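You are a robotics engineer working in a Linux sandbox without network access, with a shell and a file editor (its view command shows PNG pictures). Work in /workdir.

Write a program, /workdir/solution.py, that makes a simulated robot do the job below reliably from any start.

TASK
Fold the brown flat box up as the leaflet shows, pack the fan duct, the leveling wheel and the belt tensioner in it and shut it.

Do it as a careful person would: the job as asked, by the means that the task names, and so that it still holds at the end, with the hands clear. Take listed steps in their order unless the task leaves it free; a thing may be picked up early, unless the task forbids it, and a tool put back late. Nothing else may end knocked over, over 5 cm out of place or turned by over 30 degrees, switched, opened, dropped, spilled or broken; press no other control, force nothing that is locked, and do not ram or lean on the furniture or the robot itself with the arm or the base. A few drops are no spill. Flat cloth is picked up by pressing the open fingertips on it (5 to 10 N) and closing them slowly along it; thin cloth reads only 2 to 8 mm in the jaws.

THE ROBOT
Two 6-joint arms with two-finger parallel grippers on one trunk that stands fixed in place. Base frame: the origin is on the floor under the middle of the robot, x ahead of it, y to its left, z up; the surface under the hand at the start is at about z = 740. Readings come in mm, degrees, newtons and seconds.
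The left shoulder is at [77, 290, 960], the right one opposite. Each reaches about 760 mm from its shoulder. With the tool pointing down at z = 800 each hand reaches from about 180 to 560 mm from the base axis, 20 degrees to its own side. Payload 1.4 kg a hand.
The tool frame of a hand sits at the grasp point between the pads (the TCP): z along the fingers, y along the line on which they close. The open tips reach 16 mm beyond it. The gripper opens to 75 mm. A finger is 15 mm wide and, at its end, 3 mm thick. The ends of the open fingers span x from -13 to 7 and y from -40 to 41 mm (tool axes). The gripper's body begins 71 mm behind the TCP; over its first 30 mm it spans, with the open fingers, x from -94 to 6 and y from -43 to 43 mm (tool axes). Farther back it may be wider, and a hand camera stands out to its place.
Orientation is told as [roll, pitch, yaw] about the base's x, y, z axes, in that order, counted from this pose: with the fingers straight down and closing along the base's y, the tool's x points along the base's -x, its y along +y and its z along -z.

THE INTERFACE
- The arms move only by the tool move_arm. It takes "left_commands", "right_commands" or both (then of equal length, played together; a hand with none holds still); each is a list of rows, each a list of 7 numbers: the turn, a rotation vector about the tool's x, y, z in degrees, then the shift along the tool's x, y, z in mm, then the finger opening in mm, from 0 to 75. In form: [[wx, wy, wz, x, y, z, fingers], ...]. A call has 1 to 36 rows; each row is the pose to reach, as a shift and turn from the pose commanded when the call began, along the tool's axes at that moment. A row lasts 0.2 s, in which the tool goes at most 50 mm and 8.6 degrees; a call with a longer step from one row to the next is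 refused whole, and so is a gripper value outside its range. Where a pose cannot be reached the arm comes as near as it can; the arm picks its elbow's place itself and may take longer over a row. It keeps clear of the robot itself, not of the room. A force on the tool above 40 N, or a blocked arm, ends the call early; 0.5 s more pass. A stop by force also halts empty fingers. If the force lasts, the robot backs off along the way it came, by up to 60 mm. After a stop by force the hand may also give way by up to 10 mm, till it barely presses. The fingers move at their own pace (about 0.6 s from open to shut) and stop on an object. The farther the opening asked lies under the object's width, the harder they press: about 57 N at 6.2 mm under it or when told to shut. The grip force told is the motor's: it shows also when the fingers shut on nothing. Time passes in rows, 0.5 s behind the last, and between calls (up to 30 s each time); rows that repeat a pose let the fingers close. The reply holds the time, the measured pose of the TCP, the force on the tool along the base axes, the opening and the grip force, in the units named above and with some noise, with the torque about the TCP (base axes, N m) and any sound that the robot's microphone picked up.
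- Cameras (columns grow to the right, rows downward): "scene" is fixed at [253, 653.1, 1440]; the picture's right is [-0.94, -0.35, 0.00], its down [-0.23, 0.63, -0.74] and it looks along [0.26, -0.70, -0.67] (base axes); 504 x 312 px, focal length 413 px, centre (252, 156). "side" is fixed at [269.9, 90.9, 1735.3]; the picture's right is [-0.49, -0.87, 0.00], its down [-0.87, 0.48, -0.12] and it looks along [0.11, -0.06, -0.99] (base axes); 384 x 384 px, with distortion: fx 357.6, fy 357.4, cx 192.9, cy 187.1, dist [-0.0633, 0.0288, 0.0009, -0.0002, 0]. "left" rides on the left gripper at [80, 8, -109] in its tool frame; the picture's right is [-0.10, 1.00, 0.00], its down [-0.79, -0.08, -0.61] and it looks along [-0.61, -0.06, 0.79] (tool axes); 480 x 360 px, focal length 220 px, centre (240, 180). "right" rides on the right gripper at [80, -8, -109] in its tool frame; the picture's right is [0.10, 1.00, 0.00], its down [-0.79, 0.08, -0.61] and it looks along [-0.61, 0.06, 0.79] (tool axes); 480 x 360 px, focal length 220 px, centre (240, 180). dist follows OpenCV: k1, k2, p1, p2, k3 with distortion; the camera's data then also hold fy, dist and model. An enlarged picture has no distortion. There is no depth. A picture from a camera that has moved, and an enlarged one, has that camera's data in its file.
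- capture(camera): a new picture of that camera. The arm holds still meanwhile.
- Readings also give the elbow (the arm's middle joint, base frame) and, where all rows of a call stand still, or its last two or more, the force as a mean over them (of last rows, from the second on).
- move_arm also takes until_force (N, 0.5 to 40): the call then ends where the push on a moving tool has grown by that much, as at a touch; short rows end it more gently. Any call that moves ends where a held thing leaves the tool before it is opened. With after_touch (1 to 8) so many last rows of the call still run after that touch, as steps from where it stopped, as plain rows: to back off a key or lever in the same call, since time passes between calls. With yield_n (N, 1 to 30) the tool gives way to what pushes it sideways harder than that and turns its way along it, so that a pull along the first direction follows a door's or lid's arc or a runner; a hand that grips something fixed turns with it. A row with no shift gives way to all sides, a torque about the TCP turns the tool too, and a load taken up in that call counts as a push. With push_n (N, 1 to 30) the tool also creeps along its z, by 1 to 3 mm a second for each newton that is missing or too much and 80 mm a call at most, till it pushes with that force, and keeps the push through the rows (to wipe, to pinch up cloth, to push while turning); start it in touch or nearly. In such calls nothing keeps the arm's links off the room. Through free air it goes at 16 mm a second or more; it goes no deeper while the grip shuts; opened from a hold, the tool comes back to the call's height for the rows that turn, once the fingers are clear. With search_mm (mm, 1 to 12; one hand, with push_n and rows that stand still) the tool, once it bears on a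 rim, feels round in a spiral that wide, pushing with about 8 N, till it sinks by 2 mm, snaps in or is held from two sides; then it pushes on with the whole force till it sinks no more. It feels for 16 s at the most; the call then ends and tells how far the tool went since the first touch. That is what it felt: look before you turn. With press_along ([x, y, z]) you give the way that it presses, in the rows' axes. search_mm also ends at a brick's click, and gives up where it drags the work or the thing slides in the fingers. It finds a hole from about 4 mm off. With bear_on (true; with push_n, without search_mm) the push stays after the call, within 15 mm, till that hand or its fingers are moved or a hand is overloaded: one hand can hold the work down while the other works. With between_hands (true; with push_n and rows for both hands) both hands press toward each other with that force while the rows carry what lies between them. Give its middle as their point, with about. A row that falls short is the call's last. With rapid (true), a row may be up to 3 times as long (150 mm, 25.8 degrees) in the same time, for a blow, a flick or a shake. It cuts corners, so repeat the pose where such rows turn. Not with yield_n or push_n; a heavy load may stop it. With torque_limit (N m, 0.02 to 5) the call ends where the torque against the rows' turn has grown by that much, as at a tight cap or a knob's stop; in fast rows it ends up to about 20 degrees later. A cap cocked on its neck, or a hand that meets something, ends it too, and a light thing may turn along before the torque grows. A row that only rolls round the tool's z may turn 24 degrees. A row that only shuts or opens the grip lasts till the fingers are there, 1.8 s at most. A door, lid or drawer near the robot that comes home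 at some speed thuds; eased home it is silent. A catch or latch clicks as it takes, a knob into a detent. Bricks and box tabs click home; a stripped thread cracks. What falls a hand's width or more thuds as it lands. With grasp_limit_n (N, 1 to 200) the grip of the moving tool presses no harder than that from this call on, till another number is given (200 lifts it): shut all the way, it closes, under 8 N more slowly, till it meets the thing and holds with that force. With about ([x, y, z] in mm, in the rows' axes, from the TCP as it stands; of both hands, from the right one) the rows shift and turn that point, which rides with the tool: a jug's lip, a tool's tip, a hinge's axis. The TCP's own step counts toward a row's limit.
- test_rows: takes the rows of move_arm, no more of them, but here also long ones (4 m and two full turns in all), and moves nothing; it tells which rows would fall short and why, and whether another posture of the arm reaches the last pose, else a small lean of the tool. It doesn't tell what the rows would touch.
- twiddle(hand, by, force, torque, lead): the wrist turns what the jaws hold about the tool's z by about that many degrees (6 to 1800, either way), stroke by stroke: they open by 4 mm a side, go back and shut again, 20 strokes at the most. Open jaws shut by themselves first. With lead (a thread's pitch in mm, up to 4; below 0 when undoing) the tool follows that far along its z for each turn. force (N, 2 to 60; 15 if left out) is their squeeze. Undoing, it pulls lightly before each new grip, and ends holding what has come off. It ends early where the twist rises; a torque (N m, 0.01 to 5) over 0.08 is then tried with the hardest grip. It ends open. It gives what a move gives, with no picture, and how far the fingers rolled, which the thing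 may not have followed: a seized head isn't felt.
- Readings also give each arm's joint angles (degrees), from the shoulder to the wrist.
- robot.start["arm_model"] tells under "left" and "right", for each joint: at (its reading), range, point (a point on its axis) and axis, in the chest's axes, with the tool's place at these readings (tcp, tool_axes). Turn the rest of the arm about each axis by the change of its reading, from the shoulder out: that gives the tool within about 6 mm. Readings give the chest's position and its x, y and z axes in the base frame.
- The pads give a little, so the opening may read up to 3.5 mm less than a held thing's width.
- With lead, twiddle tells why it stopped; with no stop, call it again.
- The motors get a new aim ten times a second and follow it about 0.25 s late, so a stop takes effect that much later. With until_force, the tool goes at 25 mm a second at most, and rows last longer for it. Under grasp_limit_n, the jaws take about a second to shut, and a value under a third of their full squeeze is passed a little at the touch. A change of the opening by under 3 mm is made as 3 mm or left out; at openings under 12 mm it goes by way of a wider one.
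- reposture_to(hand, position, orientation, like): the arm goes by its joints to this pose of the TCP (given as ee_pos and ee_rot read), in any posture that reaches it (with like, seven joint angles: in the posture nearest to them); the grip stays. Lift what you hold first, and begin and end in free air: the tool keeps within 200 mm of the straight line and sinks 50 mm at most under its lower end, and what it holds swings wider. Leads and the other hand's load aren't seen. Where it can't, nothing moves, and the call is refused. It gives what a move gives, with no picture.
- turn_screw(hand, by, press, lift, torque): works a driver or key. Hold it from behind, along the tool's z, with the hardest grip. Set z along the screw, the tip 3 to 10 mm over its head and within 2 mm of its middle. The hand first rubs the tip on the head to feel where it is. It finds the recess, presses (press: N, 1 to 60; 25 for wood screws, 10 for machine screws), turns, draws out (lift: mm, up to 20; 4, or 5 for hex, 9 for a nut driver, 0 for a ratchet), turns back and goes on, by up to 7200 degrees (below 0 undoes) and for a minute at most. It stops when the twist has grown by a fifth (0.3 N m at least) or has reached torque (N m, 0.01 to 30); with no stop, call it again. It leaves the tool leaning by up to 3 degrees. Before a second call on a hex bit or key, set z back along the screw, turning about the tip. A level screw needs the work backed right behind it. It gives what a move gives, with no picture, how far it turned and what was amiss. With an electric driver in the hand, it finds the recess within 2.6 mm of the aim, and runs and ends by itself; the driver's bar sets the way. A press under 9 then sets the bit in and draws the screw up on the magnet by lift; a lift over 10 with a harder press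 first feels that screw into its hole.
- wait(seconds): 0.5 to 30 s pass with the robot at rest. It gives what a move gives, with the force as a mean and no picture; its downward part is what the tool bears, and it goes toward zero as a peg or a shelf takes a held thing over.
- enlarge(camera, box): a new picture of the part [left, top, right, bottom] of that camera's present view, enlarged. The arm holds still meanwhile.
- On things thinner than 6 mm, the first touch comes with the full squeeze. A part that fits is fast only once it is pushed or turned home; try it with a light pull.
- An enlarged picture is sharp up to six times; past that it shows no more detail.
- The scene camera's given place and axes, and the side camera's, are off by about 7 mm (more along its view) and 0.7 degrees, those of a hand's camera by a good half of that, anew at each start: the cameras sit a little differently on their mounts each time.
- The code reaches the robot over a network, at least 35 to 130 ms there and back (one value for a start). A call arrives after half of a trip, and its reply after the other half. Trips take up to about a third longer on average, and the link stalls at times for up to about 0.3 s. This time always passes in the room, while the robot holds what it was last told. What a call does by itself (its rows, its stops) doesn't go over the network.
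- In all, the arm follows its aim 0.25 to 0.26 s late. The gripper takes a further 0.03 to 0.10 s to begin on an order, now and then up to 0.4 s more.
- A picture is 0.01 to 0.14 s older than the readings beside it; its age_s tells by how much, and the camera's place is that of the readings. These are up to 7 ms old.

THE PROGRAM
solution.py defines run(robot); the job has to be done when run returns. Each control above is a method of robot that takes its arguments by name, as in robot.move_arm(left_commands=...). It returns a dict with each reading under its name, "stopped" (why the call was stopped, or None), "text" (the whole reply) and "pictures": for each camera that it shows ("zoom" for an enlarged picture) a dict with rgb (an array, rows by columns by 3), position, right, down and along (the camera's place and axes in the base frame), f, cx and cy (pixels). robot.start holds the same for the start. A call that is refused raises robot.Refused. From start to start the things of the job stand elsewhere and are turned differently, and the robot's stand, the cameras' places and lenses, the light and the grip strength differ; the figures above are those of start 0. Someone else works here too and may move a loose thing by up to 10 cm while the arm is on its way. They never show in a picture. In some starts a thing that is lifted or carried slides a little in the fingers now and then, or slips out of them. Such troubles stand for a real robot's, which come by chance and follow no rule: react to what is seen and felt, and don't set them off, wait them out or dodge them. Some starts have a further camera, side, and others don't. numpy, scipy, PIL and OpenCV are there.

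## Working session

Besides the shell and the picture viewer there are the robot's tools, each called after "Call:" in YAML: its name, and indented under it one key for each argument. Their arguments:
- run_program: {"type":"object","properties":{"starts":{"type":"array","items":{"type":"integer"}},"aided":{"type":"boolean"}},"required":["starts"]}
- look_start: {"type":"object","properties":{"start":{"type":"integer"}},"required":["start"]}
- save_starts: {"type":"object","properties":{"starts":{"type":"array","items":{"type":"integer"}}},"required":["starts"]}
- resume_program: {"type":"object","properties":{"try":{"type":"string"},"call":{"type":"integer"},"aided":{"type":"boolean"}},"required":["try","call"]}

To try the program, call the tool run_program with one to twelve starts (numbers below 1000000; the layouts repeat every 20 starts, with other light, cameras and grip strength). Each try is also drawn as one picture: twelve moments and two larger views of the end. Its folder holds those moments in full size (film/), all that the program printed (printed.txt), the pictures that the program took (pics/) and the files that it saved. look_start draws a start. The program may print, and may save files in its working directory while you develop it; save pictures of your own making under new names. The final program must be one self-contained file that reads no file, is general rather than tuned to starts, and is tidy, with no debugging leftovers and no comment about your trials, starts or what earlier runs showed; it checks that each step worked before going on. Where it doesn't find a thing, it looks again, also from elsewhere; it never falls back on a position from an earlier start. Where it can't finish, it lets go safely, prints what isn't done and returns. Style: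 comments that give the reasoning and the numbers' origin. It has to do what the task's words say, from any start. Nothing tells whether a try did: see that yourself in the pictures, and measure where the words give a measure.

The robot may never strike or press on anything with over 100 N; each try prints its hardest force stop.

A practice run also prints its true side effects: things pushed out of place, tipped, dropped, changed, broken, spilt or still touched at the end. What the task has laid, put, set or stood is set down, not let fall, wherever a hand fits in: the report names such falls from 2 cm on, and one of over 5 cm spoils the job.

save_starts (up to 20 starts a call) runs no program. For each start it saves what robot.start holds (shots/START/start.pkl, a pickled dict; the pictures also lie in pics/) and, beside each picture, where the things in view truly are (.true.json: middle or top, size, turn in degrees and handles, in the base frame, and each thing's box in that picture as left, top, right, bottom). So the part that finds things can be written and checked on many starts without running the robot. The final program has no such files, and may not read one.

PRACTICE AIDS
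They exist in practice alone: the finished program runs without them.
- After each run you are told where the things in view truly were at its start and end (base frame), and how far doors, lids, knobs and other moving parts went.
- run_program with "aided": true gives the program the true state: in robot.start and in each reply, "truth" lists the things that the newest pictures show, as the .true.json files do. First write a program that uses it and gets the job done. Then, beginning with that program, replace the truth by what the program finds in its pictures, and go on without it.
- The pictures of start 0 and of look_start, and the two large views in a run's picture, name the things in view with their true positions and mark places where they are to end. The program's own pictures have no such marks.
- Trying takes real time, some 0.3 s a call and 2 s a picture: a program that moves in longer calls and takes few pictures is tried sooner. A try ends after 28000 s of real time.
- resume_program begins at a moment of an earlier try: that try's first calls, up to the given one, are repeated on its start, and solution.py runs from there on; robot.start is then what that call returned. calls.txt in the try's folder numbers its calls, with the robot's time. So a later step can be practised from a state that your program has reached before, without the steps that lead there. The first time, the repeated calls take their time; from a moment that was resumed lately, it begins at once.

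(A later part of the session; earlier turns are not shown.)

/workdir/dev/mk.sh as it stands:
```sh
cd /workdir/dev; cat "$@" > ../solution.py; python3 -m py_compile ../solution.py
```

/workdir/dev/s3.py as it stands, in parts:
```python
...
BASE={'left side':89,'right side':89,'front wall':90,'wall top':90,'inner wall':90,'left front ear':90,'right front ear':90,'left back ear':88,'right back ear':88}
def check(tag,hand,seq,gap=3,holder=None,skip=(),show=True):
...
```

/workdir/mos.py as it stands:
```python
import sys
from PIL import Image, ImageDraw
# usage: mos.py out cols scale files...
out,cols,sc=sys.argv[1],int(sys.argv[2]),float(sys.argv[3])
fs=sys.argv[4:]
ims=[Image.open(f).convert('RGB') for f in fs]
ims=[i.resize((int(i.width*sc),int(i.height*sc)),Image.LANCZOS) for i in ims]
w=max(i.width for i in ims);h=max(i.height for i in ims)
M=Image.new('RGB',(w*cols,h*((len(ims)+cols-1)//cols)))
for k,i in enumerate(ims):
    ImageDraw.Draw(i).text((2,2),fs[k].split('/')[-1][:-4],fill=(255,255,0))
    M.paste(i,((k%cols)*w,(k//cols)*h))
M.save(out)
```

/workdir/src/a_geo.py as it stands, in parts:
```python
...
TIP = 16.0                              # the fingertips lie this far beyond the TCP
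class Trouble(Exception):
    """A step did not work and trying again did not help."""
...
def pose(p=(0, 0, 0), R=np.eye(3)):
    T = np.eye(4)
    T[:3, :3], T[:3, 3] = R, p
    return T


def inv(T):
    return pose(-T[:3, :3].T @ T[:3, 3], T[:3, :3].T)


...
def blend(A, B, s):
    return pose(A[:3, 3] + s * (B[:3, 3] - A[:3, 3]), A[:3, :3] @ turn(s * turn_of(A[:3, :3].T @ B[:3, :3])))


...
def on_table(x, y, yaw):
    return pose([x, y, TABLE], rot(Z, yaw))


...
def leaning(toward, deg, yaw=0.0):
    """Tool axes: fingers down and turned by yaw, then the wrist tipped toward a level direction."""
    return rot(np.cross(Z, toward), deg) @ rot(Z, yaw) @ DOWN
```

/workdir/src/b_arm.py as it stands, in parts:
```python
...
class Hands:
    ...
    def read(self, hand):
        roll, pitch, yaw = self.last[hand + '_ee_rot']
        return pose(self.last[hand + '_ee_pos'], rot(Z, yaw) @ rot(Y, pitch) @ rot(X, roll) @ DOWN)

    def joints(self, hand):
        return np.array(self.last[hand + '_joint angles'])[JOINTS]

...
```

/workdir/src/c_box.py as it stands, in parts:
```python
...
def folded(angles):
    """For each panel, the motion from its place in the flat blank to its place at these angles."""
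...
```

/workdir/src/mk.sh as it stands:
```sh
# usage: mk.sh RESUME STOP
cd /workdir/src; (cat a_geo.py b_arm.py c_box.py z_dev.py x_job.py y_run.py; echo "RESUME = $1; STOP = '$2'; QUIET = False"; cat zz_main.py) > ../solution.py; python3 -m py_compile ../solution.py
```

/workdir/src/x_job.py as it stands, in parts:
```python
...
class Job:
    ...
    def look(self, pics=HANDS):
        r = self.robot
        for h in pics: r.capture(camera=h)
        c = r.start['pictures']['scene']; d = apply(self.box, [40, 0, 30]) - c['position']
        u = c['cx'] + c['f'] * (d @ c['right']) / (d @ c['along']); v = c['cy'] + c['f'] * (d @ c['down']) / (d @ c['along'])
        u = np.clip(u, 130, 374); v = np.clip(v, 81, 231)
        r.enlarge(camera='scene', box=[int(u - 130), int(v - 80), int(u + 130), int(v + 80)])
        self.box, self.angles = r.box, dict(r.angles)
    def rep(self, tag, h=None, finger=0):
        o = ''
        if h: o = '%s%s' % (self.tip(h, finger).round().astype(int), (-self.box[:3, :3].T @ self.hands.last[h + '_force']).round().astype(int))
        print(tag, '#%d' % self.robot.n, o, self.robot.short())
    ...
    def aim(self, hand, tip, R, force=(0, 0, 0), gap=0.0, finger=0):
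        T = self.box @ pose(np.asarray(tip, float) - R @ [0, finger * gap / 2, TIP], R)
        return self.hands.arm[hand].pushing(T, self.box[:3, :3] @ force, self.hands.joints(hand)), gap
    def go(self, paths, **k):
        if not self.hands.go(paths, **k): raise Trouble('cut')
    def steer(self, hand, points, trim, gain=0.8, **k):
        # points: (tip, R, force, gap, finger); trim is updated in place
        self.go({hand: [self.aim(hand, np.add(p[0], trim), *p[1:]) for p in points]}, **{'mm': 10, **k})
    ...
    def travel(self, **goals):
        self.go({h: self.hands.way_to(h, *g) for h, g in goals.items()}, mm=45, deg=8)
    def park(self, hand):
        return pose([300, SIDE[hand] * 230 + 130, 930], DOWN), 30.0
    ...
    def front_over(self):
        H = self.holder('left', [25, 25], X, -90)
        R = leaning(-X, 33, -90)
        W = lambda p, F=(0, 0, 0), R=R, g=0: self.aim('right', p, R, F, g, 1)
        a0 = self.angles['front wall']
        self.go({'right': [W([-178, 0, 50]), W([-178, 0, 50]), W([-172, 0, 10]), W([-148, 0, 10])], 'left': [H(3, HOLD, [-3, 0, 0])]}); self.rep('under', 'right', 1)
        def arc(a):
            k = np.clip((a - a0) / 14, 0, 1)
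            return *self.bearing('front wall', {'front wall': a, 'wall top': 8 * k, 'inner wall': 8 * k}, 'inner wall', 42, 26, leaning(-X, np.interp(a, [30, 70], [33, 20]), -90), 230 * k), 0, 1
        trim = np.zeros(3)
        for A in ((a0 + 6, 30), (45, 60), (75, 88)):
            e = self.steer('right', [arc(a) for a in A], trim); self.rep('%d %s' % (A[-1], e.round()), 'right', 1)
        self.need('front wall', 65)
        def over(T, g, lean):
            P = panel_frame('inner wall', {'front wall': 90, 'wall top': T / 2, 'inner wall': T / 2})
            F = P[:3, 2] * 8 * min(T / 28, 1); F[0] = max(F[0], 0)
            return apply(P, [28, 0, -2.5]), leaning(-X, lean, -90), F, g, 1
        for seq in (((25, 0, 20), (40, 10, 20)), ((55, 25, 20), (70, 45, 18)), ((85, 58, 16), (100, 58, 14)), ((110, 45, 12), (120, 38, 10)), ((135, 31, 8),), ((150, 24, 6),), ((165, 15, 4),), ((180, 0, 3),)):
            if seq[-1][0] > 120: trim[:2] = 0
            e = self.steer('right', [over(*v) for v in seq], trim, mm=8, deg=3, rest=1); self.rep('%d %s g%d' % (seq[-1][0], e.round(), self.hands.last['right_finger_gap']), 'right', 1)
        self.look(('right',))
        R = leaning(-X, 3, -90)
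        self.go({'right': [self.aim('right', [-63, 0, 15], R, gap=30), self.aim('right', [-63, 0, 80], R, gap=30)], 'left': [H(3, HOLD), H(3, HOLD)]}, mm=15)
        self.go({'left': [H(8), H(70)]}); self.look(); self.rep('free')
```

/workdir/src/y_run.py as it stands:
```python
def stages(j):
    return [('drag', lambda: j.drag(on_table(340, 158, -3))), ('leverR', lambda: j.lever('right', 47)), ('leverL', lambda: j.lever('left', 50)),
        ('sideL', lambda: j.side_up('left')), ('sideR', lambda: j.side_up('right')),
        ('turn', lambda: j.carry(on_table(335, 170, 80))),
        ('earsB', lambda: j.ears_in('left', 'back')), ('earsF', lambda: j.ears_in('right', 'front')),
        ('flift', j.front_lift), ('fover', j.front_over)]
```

View /workdir/start0/pics/000_scene.png

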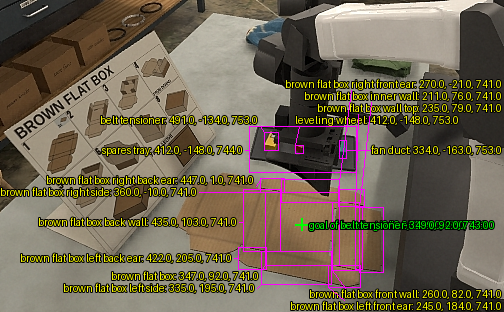

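View /workdir/runs/024_start0/film.png

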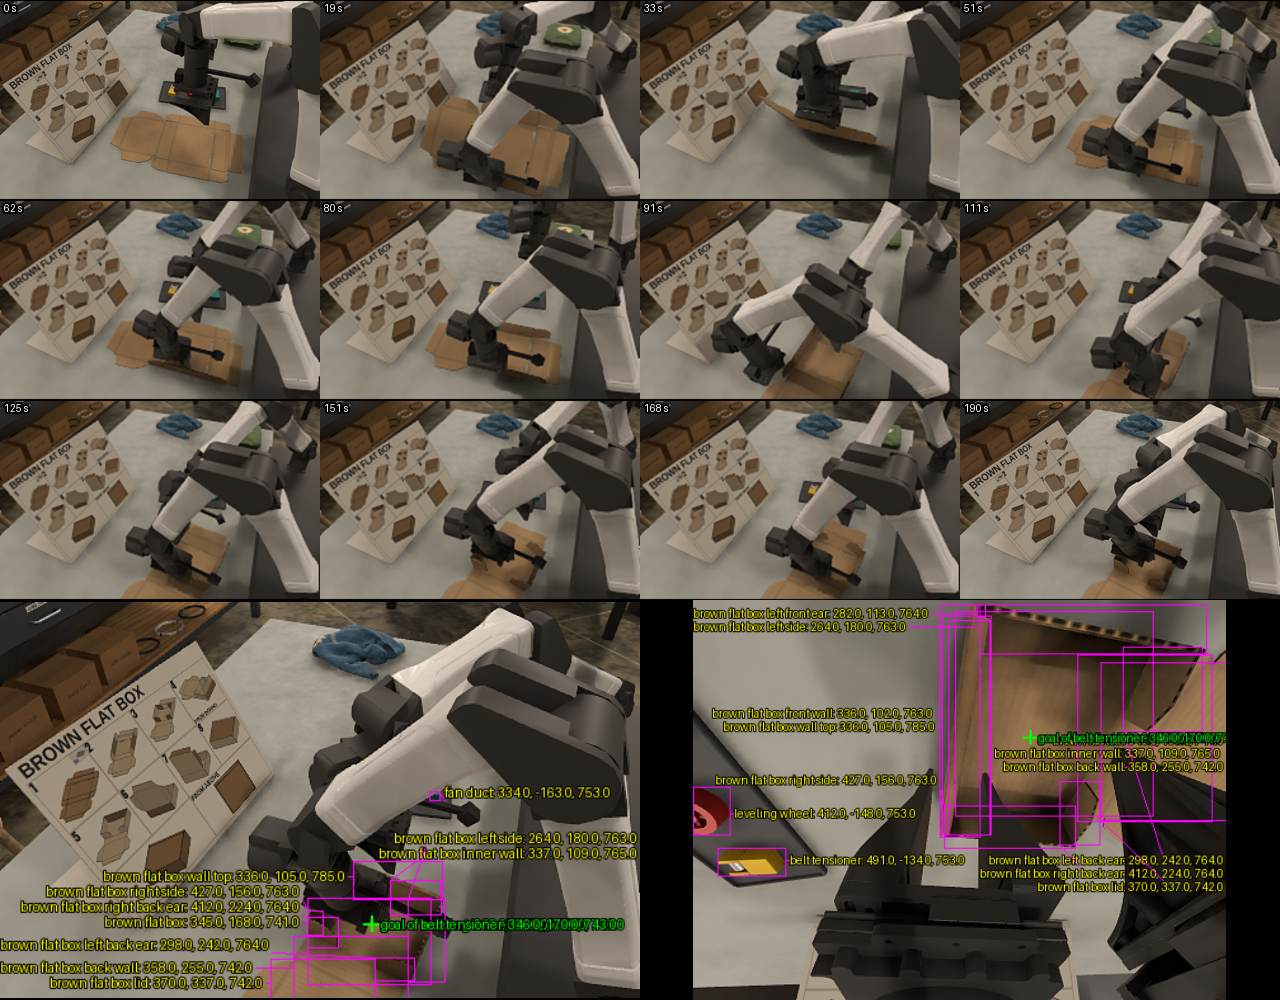

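```bash
cd /workdir; ls runs/00[2-5]*/pics | head -60; cat dev/s3.py; tail -30 runs/024_start0/printed.txt
```

```text
runs/002_start0/pics:
000_left.json
000_left.png
000_right.json
000_right.png
000_scene.json
000_scene.png
000_side.json
000_side.png
001_zoom.json
001_zoom.png

runs/003_start0/pics:
000_left.json
000_left.png
000_right.json
000_right.png
000_scene.json
000_scene.png
000_side.json
000_side.png
001_zoom.json
001_zoom.png
002_zoom.json
002_zoom.png
003_zoom.json
003_zoom.png
004_zoom.json
004_zoom.png
005_zoom.json
005_zoom.png
006_zoom.json
006_zoom.png
007_zoom.json
007_zoom.png
008_zoom.json
008_zoom.png
009_zoom.json
009_zoom.png
010_left.json
010_left.png

runs/004_start0/pics:
000_left.json
000_left.png
000_right.json
000_right.png
000_scene.json
000_scene.png
000_side.json
000_side.png
002_side.json
002_side.png
003_zoom.json
003_zoom.png
004_zoom.json
004_zoom.png
005_zoom.json
005_zoom.png
006_zoom.json
exec(open('/workdir/dev/s2.py').read().split("if __name__")[0])
import sys
BASE={'left side':89,'right side':89,'front wall':90,'wall top':90,'inner wall':90,'left front ear':90,'right front ear':90,'left back ear':88,'right back ear':88}
def check(tag,hand,seq,gap=3,holder=None,skip=(),show=True):
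    q=None; out=''; mm=99; rr=0; r0=999; dd=999; H=set()
    for box,ang,T in seq:
        q1,e,m,reach=ik(hand,T,q)
        if q is None: q1,e=ARM[hand].posture(T); q1,e,m,reach=ik(hand,T,q1)
        q=q1 if e<1 else None
        h=hits(T,gap,box,ang,skip=skip,m=1); H|=set(h)
        out+='x' if e>1 else 'c' if h else '#'; mm=min(mm,m); rr=max(rr,reach); r0=min(r0,reach)
        if holder is not None: dd=min(dd,apart(cloud(hand,T,q1,gap),holder))
    if show or set(out)=={'#'}: print('  %-26s %s margin %.0f reach %.0f-%.0f apart %.0f %s'%(tag,out,mm,r0,rr,dd,H or ''))
    return out
if sys.argv[1]=='tilt':
  for th in (60,80,100):
    for psi in (0,20,40):
        box=on_table(335,160,th); R=leaning(Y,psi,-90); G=pose(np.array([-63,0,24])-R@[0,0,16],R); seq=[]
        for a in range(0,101,10):
            B=box@inv(folded({'back wall':a})['back wall']); seq.append((B,{**BASE,'back wall':a},B@G))
        check('tilt %d psi %d'%(th,psi),'left',seq,10,skip=('front wall','wall top','inner wall','left front ear','right front ear'))
if sys.argv[1]=='wing':
  for th in (120,135,150,165):
    box=on_table(365,150,th); print(th); Hd=hold('right',box,{**BASE,'back wall':55},(-15,25),(-.5,1),28,-90)
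    for s,side in ((1,'left'),(-1,'right')):
      for bw in (55,70,85):
       for psi in (30,45,60,75):
        c,n=cos_sin(psi); name=side+' lid wing'
        check('%s bw %d psi %d'%(side,bw,psi),'left',tw(box,{**BASE,'back wall':bw,'lid':5},name,grip((205,s*102),(n,s*c),-s),range(0,151,15)),holder=Hd,skip=(name,),show=False)
120 [-2.  6. -1.] #83 [-45 -45  27][-3  3  1] box 346 169 81 t0 LS 70 RS 79 RFE 122 LBE 82 RBE 86
152 [-1.  9. -6.] #84 [-29 -56  29][ 6 -7 -2] box 346 169 81 t0 LS 70 RS 75 RFE 146 LBE 82 RBE 86
held #87  box 346 169 81 t0 LS 70 RS 75 RFE 146 LBE 82 RBE 86
60 [0. 2. 0.] #91 [-82  60  27][-1  0  2] box 346 169 81 t0 LS 76 RS 74 LFE 66 RFE 83 LBE 82 RBE 86
120 [-6. -5. -5.] #92 [-41  48  33][ 4 -2 -2] box 346 169 81 t0 LS 73 RS 74 LFE 128 RFE 83 LBE 82 RBE 86
152 [ 2. -2.  2.] #93 [-32  52  21][ 2  0 -1] box 346 169 81 t0 LS 70 RS 74 LFE 140 RFE 83 LBE 82 RBE 86
held #96  box 346 169 81 t0 LS 70 RS 74 LFE 140 RFE 83 LBE 82 RBE 86
free #101  box 346 169 81 t0 LS 70 RS 74 LFE 79 RFE 83 LBE 82 RBE 86
== flift call 101 t 144.9
push #104 [-151    1    4][ 9  3 -3] box 346 169 81 t0 LS 70 RS 74 LFE 79 RFE 83 LBE 82 RBE 86
10 #105 [-143    0   35][12  1  0] box 346 169 81 t0 LS 70 RS 74 FW 6 WT 15 IW 14 LFE 79 RFE 83 LBE 82 RBE 86
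20 #106 [-78  -6  64][ 2 -1  2] box 346 169 81 t0 LS 70 RS 74 WT 17 IW 3 LFE 79 RFE 83 LBE 82 RBE 86
30 #107 [-65  -8  74][ 8 -4  0] box 346 169 81 t0 LS 70 RS 74 WT 17 IW 3 LFE 79 RFE 83 LBE 82 RBE 86
40 #108 [-68  -5  71][ 7 -6 -1] box 346 169 81 t0 LS 70 RS 74 WT 17 IW 3 LFE 79 RFE 83 LBE 82 RBE 86
off #113  box 346 169 81 t0 LS 70 RS 74 WT 17 IW 3 LFE 79 RFE 83 LBE 82 RBE 86
== fover call 113 t 165.3
under #114 [-151    0    9][ 2 -2 -3] box 346 169 82 t0 LS 70 RS 74 WT 18 IW 4 LFE 79 RFE 83 LBE 82 RBE 86
30 [-0. -0. -0.] #115 [-134    0   39][2 1 1] box 346 169 82 t0 LS 70 RS 74 FW 10 WT 34 IW 12 LFE 79 RFE 83 LBE 82 RBE 86
60 [-5. -0. -6.] #116 [-96   0  75][ 6 -3  1] box 346 169 82 t0 LS 70 RS 74 FW 45 WT 37 IW 13 LFE 79 RFE 83 LBE 82 RBE 86
88 [-5. -0. -4.] #117 [-60   0  81][ 5 -2 -1] box 346 169 82 t0 LS 70 RS 74 FW 73 WT 37 IW 13 LFE 83 RFE 84 LBE 82 RBE 86
40 [-14.   1.  -1.] g9 #118 [-34  -1  75][ 3 -1 -3] box 346 169 82 t0 LS 72 RS 75 FW 94 WT 36 IW 13 LFE 105 RFE 103 LBE 82 RBE 86
70 [-5.  4. -3.] g45 #119 [-32  -4  65][-4  1 -5] box 346 169 82 t0 LS 77 RS 78 FW 92 WT 48 IW 18 LFE 105 RFE 104 LBE 82 RBE 86
100 [4. 3. 6.] g58 #120 [-38  -3  41][-3  0 -6] box 346 168 82 t0 LS 90 RS 90 FW 82 WT 90 IW 23 LFE 90 RFE 90 LBE 82 RBE 86
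120 [ 3.  0. -4.] g37 #121 [-38   0  40][ 0 -1 -7] box 346 168 82 t0 LS 90 RS 90 FW 82 WT 88 IW 28 LFE 89 RFE 89 LBE 82 RBE 86
135 [-2. -0. 10.] g31 #122 [-37   0  20][ 3 -2 -3] box 346 168 82 t0 LS 90 RS 90 FW 88 WT 98 IW 46 LFE 90 RFE 90 LBE 82 RBE 86
150 [0. 0. 6.] g23 #123 [-44   0  17][ 5 -3 -2] box 346 168 82 t0 LS 90 RS 90 FW 88 WT 98 IW 59 LFE 90 RFE 90 LBE 82 RBE 86
165 [0. 0. 1.] g16 #124 [-51   0  18][ 2 -1  0] box 346 168 82 t0 LS 88 RS 88 FW 88 WT 79 IW 88 LFE 90 RFE 90 LBE 82 RBE 86
180 [-0.  0. -2.] g8 #125 [-57   0  19][ 3 -2  0] box 346 168 82 t0 LS 88 RS 88 FW 90 WT 73 IW 108 LFE 90 RFE 90 LBE 82 RBE 86
free #132  box 345 168 82 t0 LS 88 RS 88 FW 90 WT 76 IW 103 LFE 90 RFE 90 LBE 82 RBE 86
```

```bash
cd /workdir; python3 mos.py v/a.png 3 0.9 runs/003_start0/pics/00[1-9]_zoom.png; python3 -c "
from PIL import Image; print(Image.open('v/a.png').size)"; python3 - <<'E'
import json
t=json.load(open('/workdir/shots/0/pics/000_scene.true.json'))
for x in (t if isinstance(t,list) else t['things']): print({k:v for k,v in x.items() if k!='box'})
E
```

```text
(1359, 1035)
{'name': 'brown flat box', 'centre': [347.0, 92.0, 741.0], 'size': [163.0, 133.0, 3.0], 'yaw': -83.0, 'tilt': 0, 'foot_top_z': [740.0, 743.0]}
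{'name': 'fan duct', 'centre': [334.0, -163.0, 753.0], 'size': [48.0, 44.0, 19.0], 'yaw': -74.0, 'tilt': 0, 'foot_top_z': [744.0, 763.0]}
{'name': 'brown flat box inside', 'top': [349.0, 92.0, 743.0], 'size': [136.0, 96.0], 'yaw': -83.0}
{'name': 'leveling wheel', 'centre': [412.0, -148.0, 753.0], 'size': [46.0, 46.0, 18.0], 'yaw': -80.0, 'tilt': 0, 'foot_top_z': [744.0, 762.0]}
{'name': 'belt tensioner', 'centre': [491.0, -134.0, 753.0], 'size': [56.0, 28.0, 18.0], 'yaw': -88.0, 'tilt': 0, 'foot_top_z': [744.0, 762.0]}
{'name': 'spares tray', 'centre': [412.0, -148.0, 744.0], 'size': [130.0, 260.0, 9.0], 'yaw': -80.0, 'tilt': 0, 'foot_top_z': [740.0, 749.0]}
{'name': 'brown flat box left side', 'centre': [335.0, 195.0, 741.0], 'moves': 'turns', 'axis': [0.99, 0.12, 0.0], 'pivot': [337.0, 173.0, 741.0], 'now': 0.0, 'shut_open': [90.0, 0.0]}
{'name': 'brown flat box front wall', 'centre': [260.0, 82.0, 741.0], 'moves': 'turns', 'axis': [-0.12, 0.99, 0.0], 'pivot': [281.0, 84.0, 741.0], 'now': -0.0, 'shut_open': [90.0, 0.0]}
{'name': 'brown flat box left front ear', 'centre': [245.0, 184.0, 741.0], 'handles': [[226.0, 172.0, 741.0]], 'moves': 'turns', 'axis': [-0.12, 0.99, 0.0], 'pivot': [272.0, 188.0, 741.0], 'now': -0.0, 'shut_open': [90.0, 0.0]}
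{'name': 'brown flat box wall top', 'centre': [235.0, 79.0, 741.0], 'moves': 'turns', 'axis': [-0.12, 0.99, 0.0], 'pivot': [238.0, 79.0, 741.0], 'now': -0.0, 'shut_open': [90.0, 0.0]}
{'name': 'brown flat box inner wall', 'centre': [211.0, 76.0, 741.0], 'handles': [[198.0, 74.0, 741.0]], 'moves': 'turns', 'axis': [-0.12, 0.99, 0.0], 'pivot': [232.0, 78.0, 741.0], 'now': 0.0, 'shut_open': [90.0, 0.0]}
{'name': 'brown flat box left back ear', 'centre': [422.0, 205.0, 741.0], 'handles': [[441.0, 198.0, 741.0]], 'moves': 'turns', 'axis': [0.12, -0.99, 0.0], 'pivot': [398.0, 203.0, 741.0], 'now': 0.0, 'shut_open': [90.0, 0.0]}
{'name': 'brown flat box back wall', 'centre': [435.0, 103.0, 741.0], 'moves': 'turns', 'axis': [0.12, -0.99, 0.0], 'pivot': [413.0, 100.0, 741.0], 'now': -0.0, 'shut_open': [90.0, 0.0]}
{'name': 'brown flat box right side', 'centre': [360.0, -10.0, 741.0], 'moves': 'turns', 'axis': [-0.99, -0.12, 0.0], 'pivot': [357.0, 11.0, 741.0], 'now': 0.0, 'shut_open': [90.0, 0.0]}
{'name': 'brown flat box right front ear', 'centre': [270.0, -21.0, 741.0], 'handles': [[249.0, -19.0, 741.0]], 'moves': 'turns', 'axis': [-0.12, 0.99, 0.0], 'pivot': [297.0, -18.0, 741.0], 'now': -0.0, 'shut_open': [90.0, 0.0]}
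{'name': 'brown flat box right back ear', 'centre': [447.0, 1.0, 741.0], 'handles': [[464.0, 7.0, 741.0]], 'moves': 'turns', 'axis': [0.12, -0.99, 0.0], 'pivot': [422.0, -3.0, 741.0], 'now': 0.0, 'shut_open': [90.0, 0.0]}
```

View /workdir/v/a.png

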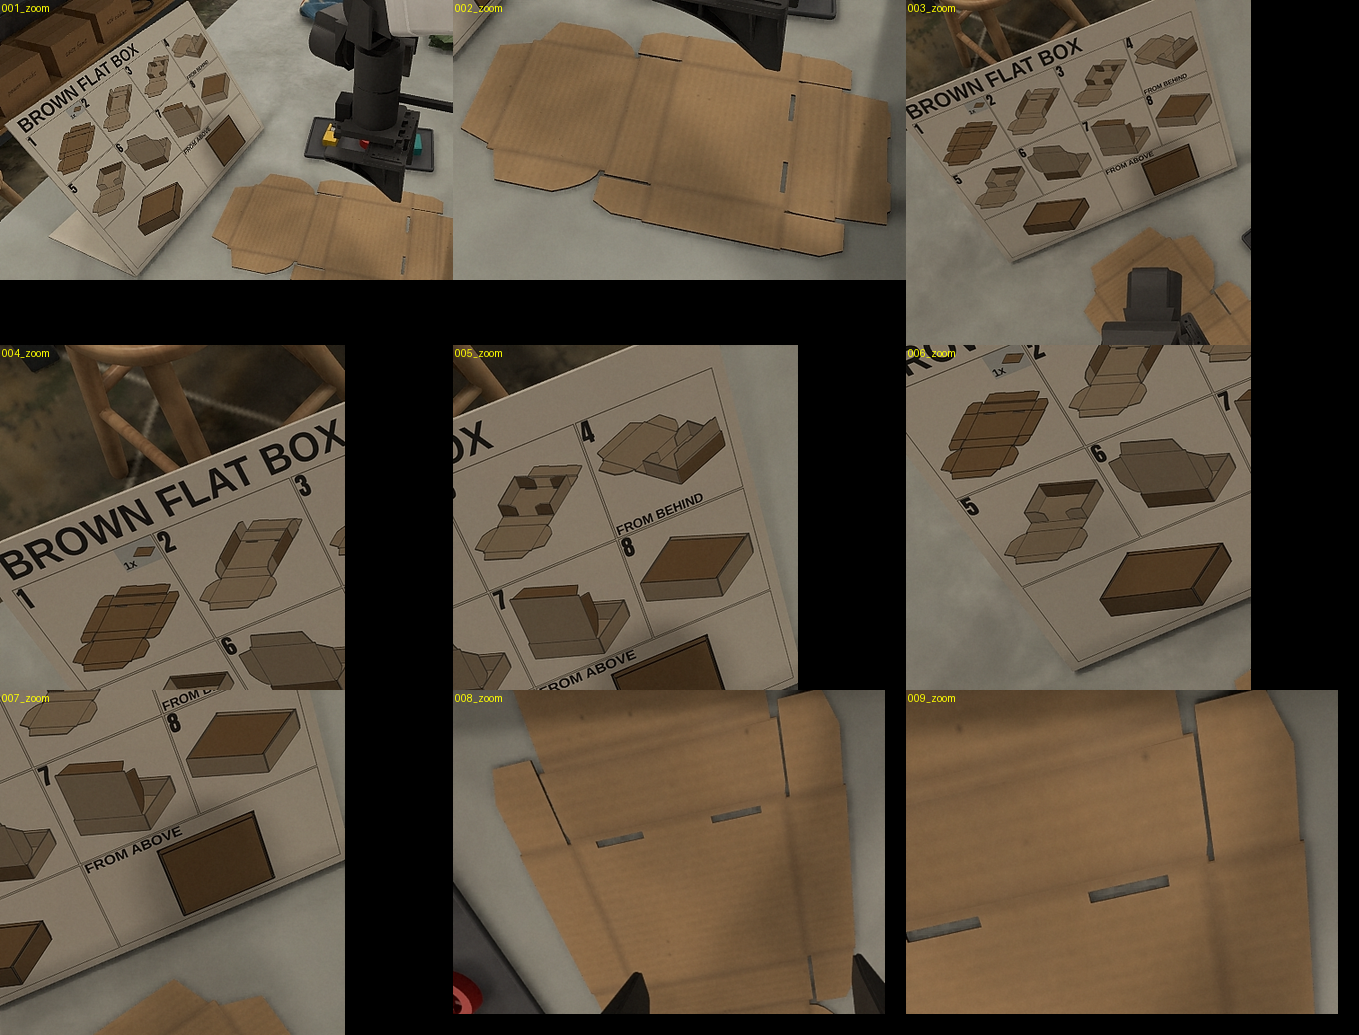

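```bash
cd /workdir/src; cat >> x_job.py <<'E'
    def seat(self):
        R = leaning(Y, 0, -180)
        R = leaning(-X, 5, 0)
        W = lambda z, F=0: self.aim('right', [-62, 0, z], R, [0, 0, -F], 75)
        self.travel(left=self.park('left'), right=W(90))
        self.go({'right': [W(56), W(50)]}, rest=1); self.rep('over', 'right')
        for F in (8, 16, 26):
            self.go({'right': [W(46, F - 4), W(46, F)]}, rest=2); self.robot.capture(camera='right'); self.rep(F, 'right'); print(self.hands.last['text'][-200:].replace('\n', '|') if F == 26 else '')
        self.go({'right': [W(52), W(100)]}); self.look(); self.rep('free')

    def tip_back(self):
        R = leaning(Y, 15, -90)
        G = lambda dz=0: pose(np.array([-63.2, 0, 22]) - R @ [0, 0, TIP + dz], R)
        self.travel(right=self.park('right'), left=(self.box @ G(60), 40))
        self.go({'left': [(self.box @ G(), 40), (self.box @ G(), 0)]}, rest=2); self.rep('grip', 'left')
        start, goal = self.box, on_table(350, 140, 90)
        self.go({'left': [(blend(start, goal, s) @ G(), 0) for s in np.linspace(0, 1, 5)[1:]]}, mm=20); self.box = goal
        B = lambda a: (pose([0, 0, -3 * min(a / 20, 1)]) @ goal @ inv(folded({'back wall': a})['back wall']) @ G(), 0)
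        for A in ((10, 20, 30, 40), (50, 60, 70), (78,), (84,), (90,)):
            ok = self.hands.go({'left': [B(a) for a in A]}, mm=20, deg=5, rest=1); self.robot.capture(camera='scene'); self.rep(A[-1], 'left'); print(self.hands.joints('left'), self.hands.last['left_ft_torque'])
            if not ok: break
        self.robot.wait(seconds=4)
        self.go({'left': [B(a) for a in range(70, -1, -10)]}, mm=25, deg=7); self.robot.capture(camera='scene'); self.rep('back')
        start, goal = goal, on_table(365, 150, 150)
        self.go({'left': [(blend(start, goal, s) @ G(), 0) for s in np.linspace(0, 1, 7)[1:]]}, mm=20); self.box = goal
        self.go({'left': [(goal @ G(), 40)] * 2 + [(goal @ G(70), 40)]}); self.look(); self.rep('free')
E
python3 - <<'E'
s=open('/workdir/src/y_run.py').read()
s=s.replace("('fover', j.front_over)]","('fover', j.front_over),\n        ('seat', j.seat), ('tip', j.tip_back)]")
open('/workdir/src/y_run.py','w').write(s)
E
sh mk.sh "('024_start0','fover')" tip
cd /workdir; cat > dev/s4.py <<'E'
import sys; sys.argv=['','']
exec(open('/workdir/dev/s3.py').read())
print(ARM['left'].range)
for cx,cy in ((350,140),(400,140),(330,200),(400,200)):
 for th in (70,90,110):
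  for psi in (0,15,30,45):
    box=on_table(cx,cy,th); R=leaning(Y,psi,-90); G=pose(np.array([-63,0,22])-R@[0,0,16],R); seq=[]
    for a in range(0,101,10):
        B=box@inv(folded({'back wall':a})['back wall']); seq.append((B,{**BASE,'back wall':a},B@G))
    check('%d %d tilt %d psi %d'%(cx,cy,th,psi),'left',seq,10,skip=('front wall','wall top','inner wall','left front ear','right front ear'))
E
python3 dev/s4.py
```

```text
[[-148.  173.]
 [ -88.  118.]
 [   2.  175.]
 [ -88.   88.]
 [   2.  178.]
 [-118.  118.]]
  350 140 tilt 70 psi 0      #######xxxx margin 0 reach 362-516 apart 999 
  350 140 tilt 70 psi 15     ########xxx margin 0 reach 296-516 apart 999 
  350 140 tilt 70 psi 30     #########xx margin 0 reach 228-516 apart 999 
  350 140 tilt 70 psi 45     c########xx margin 0 reach 161-240 apart 999 {'slab'}
  350 140 tilt 90 psi 0      #########xx margin 0 reach 320-516 apart 999 
  350 140 tilt 90 psi 15     #########xx margin 0 reach 247-516 apart 999 
  350 140 tilt 90 psi 30     #########xx margin 0 reach 169-498 apart 999 
  350 140 tilt 90 psi 45     ########xxx margin 0 reach 85-235 apart 999 {'slab'}
  350 140 tilt 110 psi 0     #########xx margin 0 reach 222-398 apart 999 
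  350 140 tilt 110 psi 15    #########xx margin 0 reach 131-356 apart 999 {'slab'}
  350 140 tilt 110 psi 30    ######cxxxx margin 0 reach 85-318 apart 999 {'base', 'slab'}
  350 140 tilt 110 psi 45    #####cxxxxx margin 0 reach 85-292 apart 999 {'base', 'slab'}
  400 140 tilt 70 psi 0      #######xxxx margin 0 reach 407-516 apart 999 
  400 140 tilt 70 psi 15     ########xxx margin 0 reach 341-516 apart 999 
  400 140 tilt 70 psi 30     #########xx margin 0 reach 273-516 apart 999 
  400 140 tilt 70 psi 45     #########xx margin 0 reach 208-307 apart 999 
  400 140 tilt 90 psi 0      ########xxx margin 0 reach 369-516 apart 999 
  400 140 tilt 90 psi 15     #########xx margin 0 reach 294-516 apart 999 
  400 140 tilt 90 psi 30     #########xx margin 0 reach 209-317 apart 999 
  400 140 tilt 90 psi 45     ########xxx margin 0 reach 155-266 apart 999 
  400 140 tilt 110 psi 0     #########xx margin 0 reach 261-515 apart 999 
  400 140 tilt 110 psi 15    #########xx margin 0 reach 176-500 apart 999 
  400 140 tilt 110 psi 30    ########xxx margin 0 reach 85-354 apart 999 {'slab'}
  400 140 tilt 110 psi 45    #######xxxx margin 0 reach 85-320 apart 999 {'base', 'slab'}
  330 200 tilt 70 psi 0      #######xxxx margin 0 reach 321-516 apart 999 
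  330 200 tilt 70 psi 15     ########xxx margin 0 reach 257-514 apart 999 
  330 200 tilt 70 psi 30     ########xxx margin 0 reach 190-516 apart 999 
  330 200 tilt 70 psi 45     cc#######xx margin 0 reach 124-516 apart 999 {'slab'}
  330 200 tilt 90 psi 0      ########xxx margin 0 reach 306-516 apart 999 
  330 200 tilt 90 psi 15     #########xx margin 0 reach 240-516 apart 999 
  330 200 tilt 90 psi 30     #########xx margin 0 reach 170-433 apart 999 
  330 200 tilt 90 psi 45     c##ccc###xx margin 0 reach 101-393 apart 999 {'base', 'slab'}
  330 200 tilt 110 psi 0     #########xx margin 0 reach 247-408 apart 999 
  330 200 tilt 110 psi 15    #########xx margin 0 reach 170-357 apart 999 {'slab'}
  330 200 tilt 110 psi 30    #####c##cxx margin 0 reach 91-313 apart 999 {'base', 'slab'}
  330 200 tilt 110 psi 45    ###ccxxxxxx margin 0 reach 85-245 apart 999 {'base', 'slab'}
  400 200 tilt 70 psi 0      ######xxxxx margin 0 reach 384-516 apart 999 
  400 200 tilt 70 psi 15     #######xxxx margin 0 reach 318-516 apart 999 
  400 200 tilt 70 psi 30     ########xxx margin 0 reach 251-514 apart 999 
  400 200 tilt 70 psi 45     #########xx margin 0 reach 186-516 apart 999 
  400 200 tilt 90 psi 0      ########xxx margin 0 reach 374-516 apart 999 
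  400 200 tilt 90 psi 15     #########xx margin 0 reach 306-512 apart 999 
  400 200 tilt 90 psi 30     #########xx margin 0 reach 235-384 apart 999 
  400 200 tilt 90 psi 45     #########xx margin 0 reach 167-225 apart 999 
  400 200 tilt 110 psi 0     #########xx margin 0 reach 306-511 apart 999 
  400 200 tilt 110 psi 15    #########xx margin 0 reach 207-363 apart 999 
  400 200 tilt 110 psi 30    #########xx margin 0 reach 131-317 apart 999 {'slab'}
  400 200 tilt 110 psi 45    ######cxxxx margin 0 reach 85-276 apart 999 {'base', 'slab'}
```

```bash
cd /workdir; tail -5 src/y_run.py; grep -n "RESUME =" solution.py; ls runs | tail -3
```

```text
        ('sideL', lambda: j.side_up('left')), ('sideR', lambda: j.side_up('right')),
        ('turn', lambda: j.carry(on_table(335, 170, 80))),
        ('earsB', lambda: j.ears_in('left', 'back')), ('earsF', lambda: j.ears_in('right', 'front')),
        ('flift', j.front_lift), ('fover', j.front_over),
        ('seat', j.seat), ('tip', j.tip_back)]
518:RESUME = ('024_start0','fover'); STOP = 'tip'; QUIET = False
022_start0
023_start0
024_start0
```

Call:
resume_program:
  try: "024_start0"
  call: 113
  aided: true

```text
start 0: the program ran to its end; ended at 185 s after 11 calls; force stops 0; side effects: spares box front is still touched; spares box inner is still touched; picture: runs/025_start0/film.png
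truly, at the start (base frame, mm): brown flat box middle [347.0, 92.0, 741.0], turned -83.0 degrees; fan duct middle [334.0, -163.0, 753.0], turned -74.0 degrees; brown flat box inside top [349.0, 92.0, 743.0], turned -83.0 degrees; leveling wheel middle [412.0, -148.0, 753.0], turned -80.0 degrees; belt tensioner middle [491.0, -134.0, 753.0], turned -88.0 degrees; spares tray middle [412.0, -148.0, 744.0], turned -80.0 degrees; brown flat box left side middle [335.0, 195.0, 741.0], turned to 0.0 degrees (shut 90.0, open 0.0); brown flat box front wall middle [260.0, 82.0, 741.0], turned to -0.0 degrees (shut 90.0, open 0.0); brown flat box left front ear middle [245.0, 184.0, 741.0], turned to -0.0 degrees (shut 90.0, open 0.0); brown flat box wall top middle [235.0, 79.0, 741.0], turned to -0.0 degrees (shut 90.0, open 0.0); brown flat box inner wall middle [211.0, 76.0, 741.0], turned to 0.0 degrees (shut 90.0, open 0.0); brown flat box left back ear middle [422.0, 205.0, 741.0], turned to 0.0 degrees (shut 90.0, open 0.0); brown flat box back wall middle [435.0, 103.0, 741.0], turned to -0.0 degrees (shut 90.0, open 0.0); brown flat box right side middle [360.0, -10.0, 741.0], turned to 0.0 degrees (shut 90.0, open 0.0); brown flat box right front ear middle [270.0, -21.0, 741.0], turned to -0.0 degrees (shut 90.0, open 0.0); brown flat box right back ear middle [447.0, 1.0, 741.0], turned to 0.0 degrees (shut 90.0, open 0.0)
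truly, at the end (base frame, mm): brown flat box middle [346.0, 169.0, 741.0], turned -8.0 degrees; fan duct middle [334.0, -163.0, 753.0], turned -74.0 degrees; brown flat box inside top [346.0, 171.0, 743.0], turned -8.0 degrees; belt tensioner middle [491.0, -134.0, 753.0], turned -88.0 degrees; brown flat box inner wall middle [338.0, 112.0, 766.0], turned to 98.5 degrees (shut 90.0, open 0.0); brown flat box front wall middle [336.0, 103.0, 763.0], turned to 89.0 degrees (shut 90.0, open 0.0); brown flat box wall top middle [337.0, 106.0, 786.0], turned to 73.4 degrees (shut 90.0, open 0.0); brown flat box left back ear middle [298.0, 243.0, 763.0], turned to 82.2 degrees (shut 90.0, open 0.0); brown flat box right front ear middle [391.0, 98.0, 763.0], turned to 89.5 degrees (shut 90.0, open 0.0); brown flat box left front ear middle [283.0, 114.0, 764.0], turned to 89.5 degrees (shut 90.0, open 0.0); brown flat box back wall middle [358.0, 256.0, 742.0], turned to 0.0 degrees (shut 90.0, open 0.0); brown flat box left side middle [265.0, 180.0, 763.0], turned to 88.7 degrees (shut 90.0, open 0.0); brown flat box right back ear middle [412.0, 225.0, 763.0], turned to 86.4 degrees (shut 90.0, open 0.0); brown flat box right side middle [427.0, 157.0, 763.0], turned to 89.3 degrees (shut 90.0, open 0.0); brown flat box lid middle [370.0, 338.0, 742.0], turned to -0.1 degrees (shut 90.0, open 0.0); brown flat box left lid wing middle [278.0, 354.0, 742.0], turned to 1.2 degrees (shut 90.0, open 0.0)
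truly, parts that move: brown flat box left side turns from 90 (shut) to 0 (open) degrees: 0 at the start, 0 to 136.8 on the way, 88.7 at the end; brown flat box front wall turns from 90 (shut) to 0 (open) degrees: -0 at the start, -0 to 93.5 on the way, 89 at the end; brown flat box left front ear turns from 90 (shut) to 0 (open) degrees: -0 at the start, -4.9 to 140.5 on the way, 89.5 at the end; brown flat box wall top turns from 90 (shut) to 0 (open) degrees: -0 at the start, -0 to 97.3 on the way, 73.4 at the end; brown flat box inner wall turns from 90 (shut) to 0 (open) degrees: 0 at the start, 0 to 98.5 on the way, 98.5 at the end; brown flat box left back ear turns from 90 (shut) to 0 (open) degrees: 0 at the start, -4.9 to 145.7 on the way, 82.2 at the end; brown flat box back wall turns from 90 (shut) to 0 (open) degrees: -0 at the start, -0 to 0.2 on the way, 0 at the end; brown flat box right side turns from 90 (shut) to 0 (open) degrees: 0 at the start, 0 to 144.6 on the way, 89.3 at the end
== fover call 113 t 165.3
under #114 [-151    1   10][ 4 -3 -2] box 346 169 82 t0 LS 70 RS 74 WT 18 IW 4 LFE 79 RFE 83 LBE 82 RBE 86
30 [ 0. -0. -0.] #115 [-134    0   39][3 0 0] box 346 169 82 t0 LS 70 RS 74 FW 9 WT 35 IW 12 LFE 79 RFE 83 LBE 82 RBE 86
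60 [-4. -0. -5.] #116 [-97   0  75][ 5 -1  1] box 346 169 82 t0 LS 70 RS 74 FW 45 WT 37 IW 12 LFE 79 RFE 83 LBE 82 RBE 86
88 [-5. -0. -3.] #117 [-60   0  81][ 9 -4 -1] box 346 169 82 t0 LS 70 RS 74 FW 73 WT 37 IW 12 LFE 83 RFE 84 LBE 82 RBE 86
40 [-14.  -0.  -1.] g9 #118 [-34   0  75][ 2 -1 -4] box 346 169 82 t0 LS 72 RS 75 FW 94 WT 36 IW 13 LFE 105 RFE 103 LBE 82 RBE 86
70 [-7.  4. -4.] g45 #119 [-31  -4  65][ 0 -2 -6] box 346 169 82 t0 LS 77 RS 77 FW 92 WT 48 IW 19 LFE 106 RFE 106 LBE 82 RBE 86
100 [4. 2. 5.] g58 #120 [-37  -2  42][-2  2 -7] box 346 169 82 t0 LS 90 RS 90 FW 80 WT 88 IW 24 LFE 90 RFE 90 LBE 82 RBE 86
120 [ 3.  0. -5.] g37 #121 [-38   0  41][-2  1 -7] box 346 168 82 t0 LS 90 RS 90 FW 80 WT 87 IW 27 LFE 89 RFE 89 LBE 82 RBE 86
135 [-0. -1. 16.] g29 #122 [-39   1  13][ 4 -2 -3] box 346 168 82 t0 LS 90 RS 90 FW 89 WT 97 IW 54 LFE 90 RFE 90 LBE 82 RBE 86
150 [-0. -0. 11.] g24 #123 [-44   0  13][-1  1 -1] box 346 168 82 t0 LS 90 RS 90 FW 88 WT 97 IW 61 LFE 90 RFE 90 LBE 82 RBE 86
  move cut short: stopped in row 3 (right hand): the held thing left the tool; the commanded pose is now the measured one
TROUBLE cut box 346 169 82 t0 LS 89 RS 89 FW 89 WT 73 IW 98 LFE 90 RFE 90 LBE 82 RBE 86
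```

```bash
cd /workdir/src; python3 - <<'E'
s=open('x_job.py').read()
s=s.replace("""        if not self.hands.go(paths, **k): raise Trouble('cut')""","""        if not self.hands.go(paths, **k):
            if 'left the tool' not in (self.hands.last['stopped'] or ''): raise Trouble('cut')
            self.go({h: p[-1:] for h, p in paths.items()}, **k)""")
s=s.replace("""            if seq[-1][0] > 120: trim[:2] = 0""","""            if seq[-1][0] > 120: trim[:] = 0""")
open('x_job.py','w').write(s)
E
sh mk.sh "('024_start0','fover')" tip
```

```text
(no output)
```

Call:
resume_program:
  try: "024_start0"
  call: 113
  aided: true

```text
start 0: the program ran to its end; ended at 233 s after 53 calls; force stops 0; side effects: none; picture: runs/026_start0/film.png
truly, at the start (base frame, mm): brown flat box middle [347.0, 92.0, 741.0], turned -83.0 degrees; fan duct middle [334.0, -163.0, 753.0], turned -74.0 degrees; brown flat box inside top [349.0, 92.0, 743.0], turned -83.0 degrees; leveling wheel middle [412.0, -148.0, 753.0], turned -80.0 degrees; belt tensioner middle [491.0, -134.0, 753.0], turned -88.0 degrees; spares tray middle [412.0, -148.0, 744.0], turned -80.0 degrees; brown flat box left side middle [335.0, 195.0, 741.0], turned to 0.0 degrees (shut 90.0, open 0.0); brown flat box front wall middle [260.0, 82.0, 741.0], turned to -0.0 degrees (shut 90.0, open 0.0); brown flat box left front ear middle [245.0, 184.0, 741.0], turned to -0.0 degrees (shut 90.0, open 0.0); brown flat box wall top middle [235.0, 79.0, 741.0], turned to -0.0 degrees (shut 90.0, open 0.0); brown flat box inner wall middle [211.0, 76.0, 741.0], turned to 0.0 degrees (shut 90.0, open 0.0); brown flat box left back ear middle [422.0, 205.0, 741.0], turned to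 0.0 degrees (shut 90.0, open 0.0); brown flat box back wall middle [435.0, 103.0, 741.0], turned to -0.0 degrees (shut 90.0, open 0.0); brown flat box right side middle [360.0, -10.0, 741.0], turned to 0.0 degrees (shut 90.0, open 0.0); brown flat box right front ear middle [270.0, -21.0, 741.0], turned to -0.0 degrees (shut 90.0, open 0.0); brown flat box right back ear middle [447.0, 1.0, 741.0], turned to 0.0 degrees (shut 90.0, open 0.0)
truly, at the end (base frame, mm): brown flat box middle [356.0, 156.0, 742.0], turned -4.0 degrees; fan duct middle [334.0, -163.0, 753.0], turned -74.0 degrees; brown flat box inside top [356.0, 157.0, 743.0], turned -4.0 degrees; leveling wheel middle [412.0, -148.0, 753.0], turned -80.0 degrees; belt tensioner middle [491.0, -134.0, 753.0], turned -88.0 degrees; brown flat box right front ear middle [414.0, 79.0, 770.0], turned to 70.4 degrees (shut 90.0, open 0.0); brown flat box right side middle [443.0, 150.0, 762.0], turned to 72.8 degrees (shut 90.0, open 0.0); brown flat box inner wall middle [349.0, 53.0, 783.0], turned to 32.1 degrees (shut 90.0, open 0.0); brown flat box front wall middle [350.0, 69.0, 749.0], turned to 20.0 degrees (shut 90.0, open 0.0); brown flat box wall top middle [348.0, 48.0, 760.0], turned to 53.1 degrees (shut 90.0, open 0.0); brown flat box right back ear middle [425.0, 216.0, 769.0], turned to 86.3 degrees (shut 90.0, open 0.0); brown flat box left front ear middle [290.0, 87.0, 768.0], turned to 69.3 degrees (shut 90.0, open 0.0); brown flat box left side middle [270.0, 161.0, 763.0], turned to 78.4 degrees (shut 90.0, open 0.0); brown flat box back wall middle [362.0, 244.0, 742.0], turned to 0.0 degrees (shut 90.0, open 0.0); brown flat box left back ear middle [298.0, 226.0, 767.0], turned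 to 82.0 degrees (shut 90.0, open 0.0); spares tray middle [412.0, -148.0, 744.0], turned -80.0 degrees
truly, parts that move: brown flat box left side turns from 90 (shut) to 0 (open) degrees: 0 at the start, 0 to 90.1 on the way, 78.4 at the end; brown flat box front wall turns from 90 (shut) to 0 (open) degrees: -0 at the start, -0 to 93.4 on the way, 20 at the end; brown flat box left front ear turns from 90 (shut) to 0 (open) degrees: -0 at the start, -0 to 106.7 on the way, 69.3 at the end; brown flat box wall top turns from 90 (shut) to 0 (open) degrees: -0 at the start, -0 to 97.4 on the way, 53.1 at the end; brown flat box inner wall turns from 90 (shut) to 0 (open) degrees: 0 at the start, 0 to 64.9 on the way, 32.1 at the end; brown flat box left back ear turns from 90 (shut) to 0 (open) degrees: 0 at the start, 0 to 82.2 on the way, 82 at the end; brown flat box back wall turns from 90 (shut) to 0 (open) degrees: -0 at the start, -0.8 to 0.4 on the way, 0 at the end; brown flat box right side turns from 90 (shut) to 0 (open) degrees: 0 at the start, 0 to 90 on the way, 72.8 at the end
t the tool; the commanded pose is now the measured one
150 [-0.  1. -4.] g23 #124 [-44  -1  28][ 3 -1 -6] box 345 169 83 t0 LS 90 RS 90 FW 88 WT 97 IW 47 LFE 90 RFE 90 LBE 82 RBE 86
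165 [-2.  1. -8.] g16 #125 [-48  -1  27][ 4  0 -5] box 345 171 83 t0 LS 90 RS 90 FW 88 WT 96 IW 62 LFE 90 RFE 90 LBE 82 RBE 86
180 [-14.   1. -11.] g15 #126 [-44  -1  28][ 2  0 -3] box 345 175 84 t0 LS 90 RS 90 FW 88 WT 94 IW 65 LFE 90 RFE 90 LBE 82 RBE 86
free #133  box 345 175 84 t0 LS 79 RS 84 FW 50 WT 55 IW 33 LFE 79 RFE 83 LBE 82 RBE 86
== seat call 133 t 192.8
over #135 [-63   1  46][-3  2 -1] box 341 167 84 t0 LS 79 RS 84 FW 39 WT 55 IW 33 LFE 79 RFE 83 LBE 82 RBE 86
8 #137 [-72   7  16][-1  0 -1] box 341 166 84 t0 LS 79 RS 84 FW 38 WT 54 IW 32 LFE 76 RFE 82 LBE 82 RBE 86

16 #139 [-77   9   6][-2  1 -6] box 341 166 84 t3 LS 79 RS 84 FW 18 WT 53 IW 32 LFE 72 RFE 79 LBE 82 RBE 86

26 #141 [-78   9   3][  0   0 -16] box 341 166 84 t1 LS 79 RS 84 FW 3 WT 53 IW 32 LFE 70 RFE 78 LBE 82 RBE 86
t_elbow: [205.1, -70.1, 1040.0]|right joints allow a turn about the tool's z of: [150.0, -90.0]|chest position: [0.0, 0.1, 960.0]|chest axes: [[1.0, 0.0, 0.0002], [0.0, 1.0, 0.0], [-0.0002, 0.0, 1.0]]
free #145  box 340 165 84 t0 LS 78 RS 84 FW 19 WT 53 IW 32 LFE 69 RFE 78 LBE 82 RBE 86
== tip call 145 t 203.7
grip #147 [-61   0  16][ 0  1 -1] box 340 165 84 t0 LS 78 RS 84 FW 19 WT 53 IW 32 LFE 69 RFE 78 LBE 82 RBE 86
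40 #150 [-20   1  90][0 1 1] box 341 165 84 t0 LS 78 RS 84 FW 20 WT 53 IW 32 LFE 69 RFE 71 LBE 82 RBE 86
[ 12.4  12.1 136.    4.5  57.7  25.2] [0.02, 0.04, 0.01]
70 #152 [ 42   0 122][ 3 -2 -2] box 341 165 84 t0 LS 78 RS 84 FW 20 WT 53 IW 32 LFE 69 RFE 71 LBE 82 RBE 86
[-11.1  22.7 133.6  11.4  21.1   6.5] [0.1, 0.03, 0.08]
78 #154 [ 59   1 125][ 2 -1 -2] box 341 165 84 t0 LS 78 RS 84 FW 20 WT 53 IW 32 LFE 69 RFE 71 LBE 82 RBE 86
[-15.8  30.8 127.3  26.1  12.8  -8.8] [0.01, 0.02, 0.01]
84 #156 [ 73   1 125][ 2 -1  1] box 341 165 84 t0 LS 78 RS 84 FW 20 IW 32 LFE 69 RFE 71 LBE 82 RBE 86
[-19.   41.9 116.2  54.6   8.3 -35.8] [0.06, -0.06, -0.01]
  move cut short: row 2 (row 2: joint 4 at its end (1 is at the shoulder); short by 4.0 mm and 2.0 degrees)
90 #158 [ 83  -1 118][ 4 -2 -1] box 341 165 84 t0 LS 78 RS 84 IW 32 LFE 69 RFE 71 LBE 82 RBE 86
[-21.   55.2 105.1  85.4   7.2 -69.1] [0.12, -0.27, -0.03]
back #161  box 341 165 84 t0 LS 78 RS 84 FW 20 WT 53 IW 32 LFE 69 RFE 71 LBE 82 RBE 86
free #166  box 356 156 86 t0 LS 78 RS 73 FW 20 WT 53 IW 32 LFE 69 RFE 70 LBE 82 RBE 86
```

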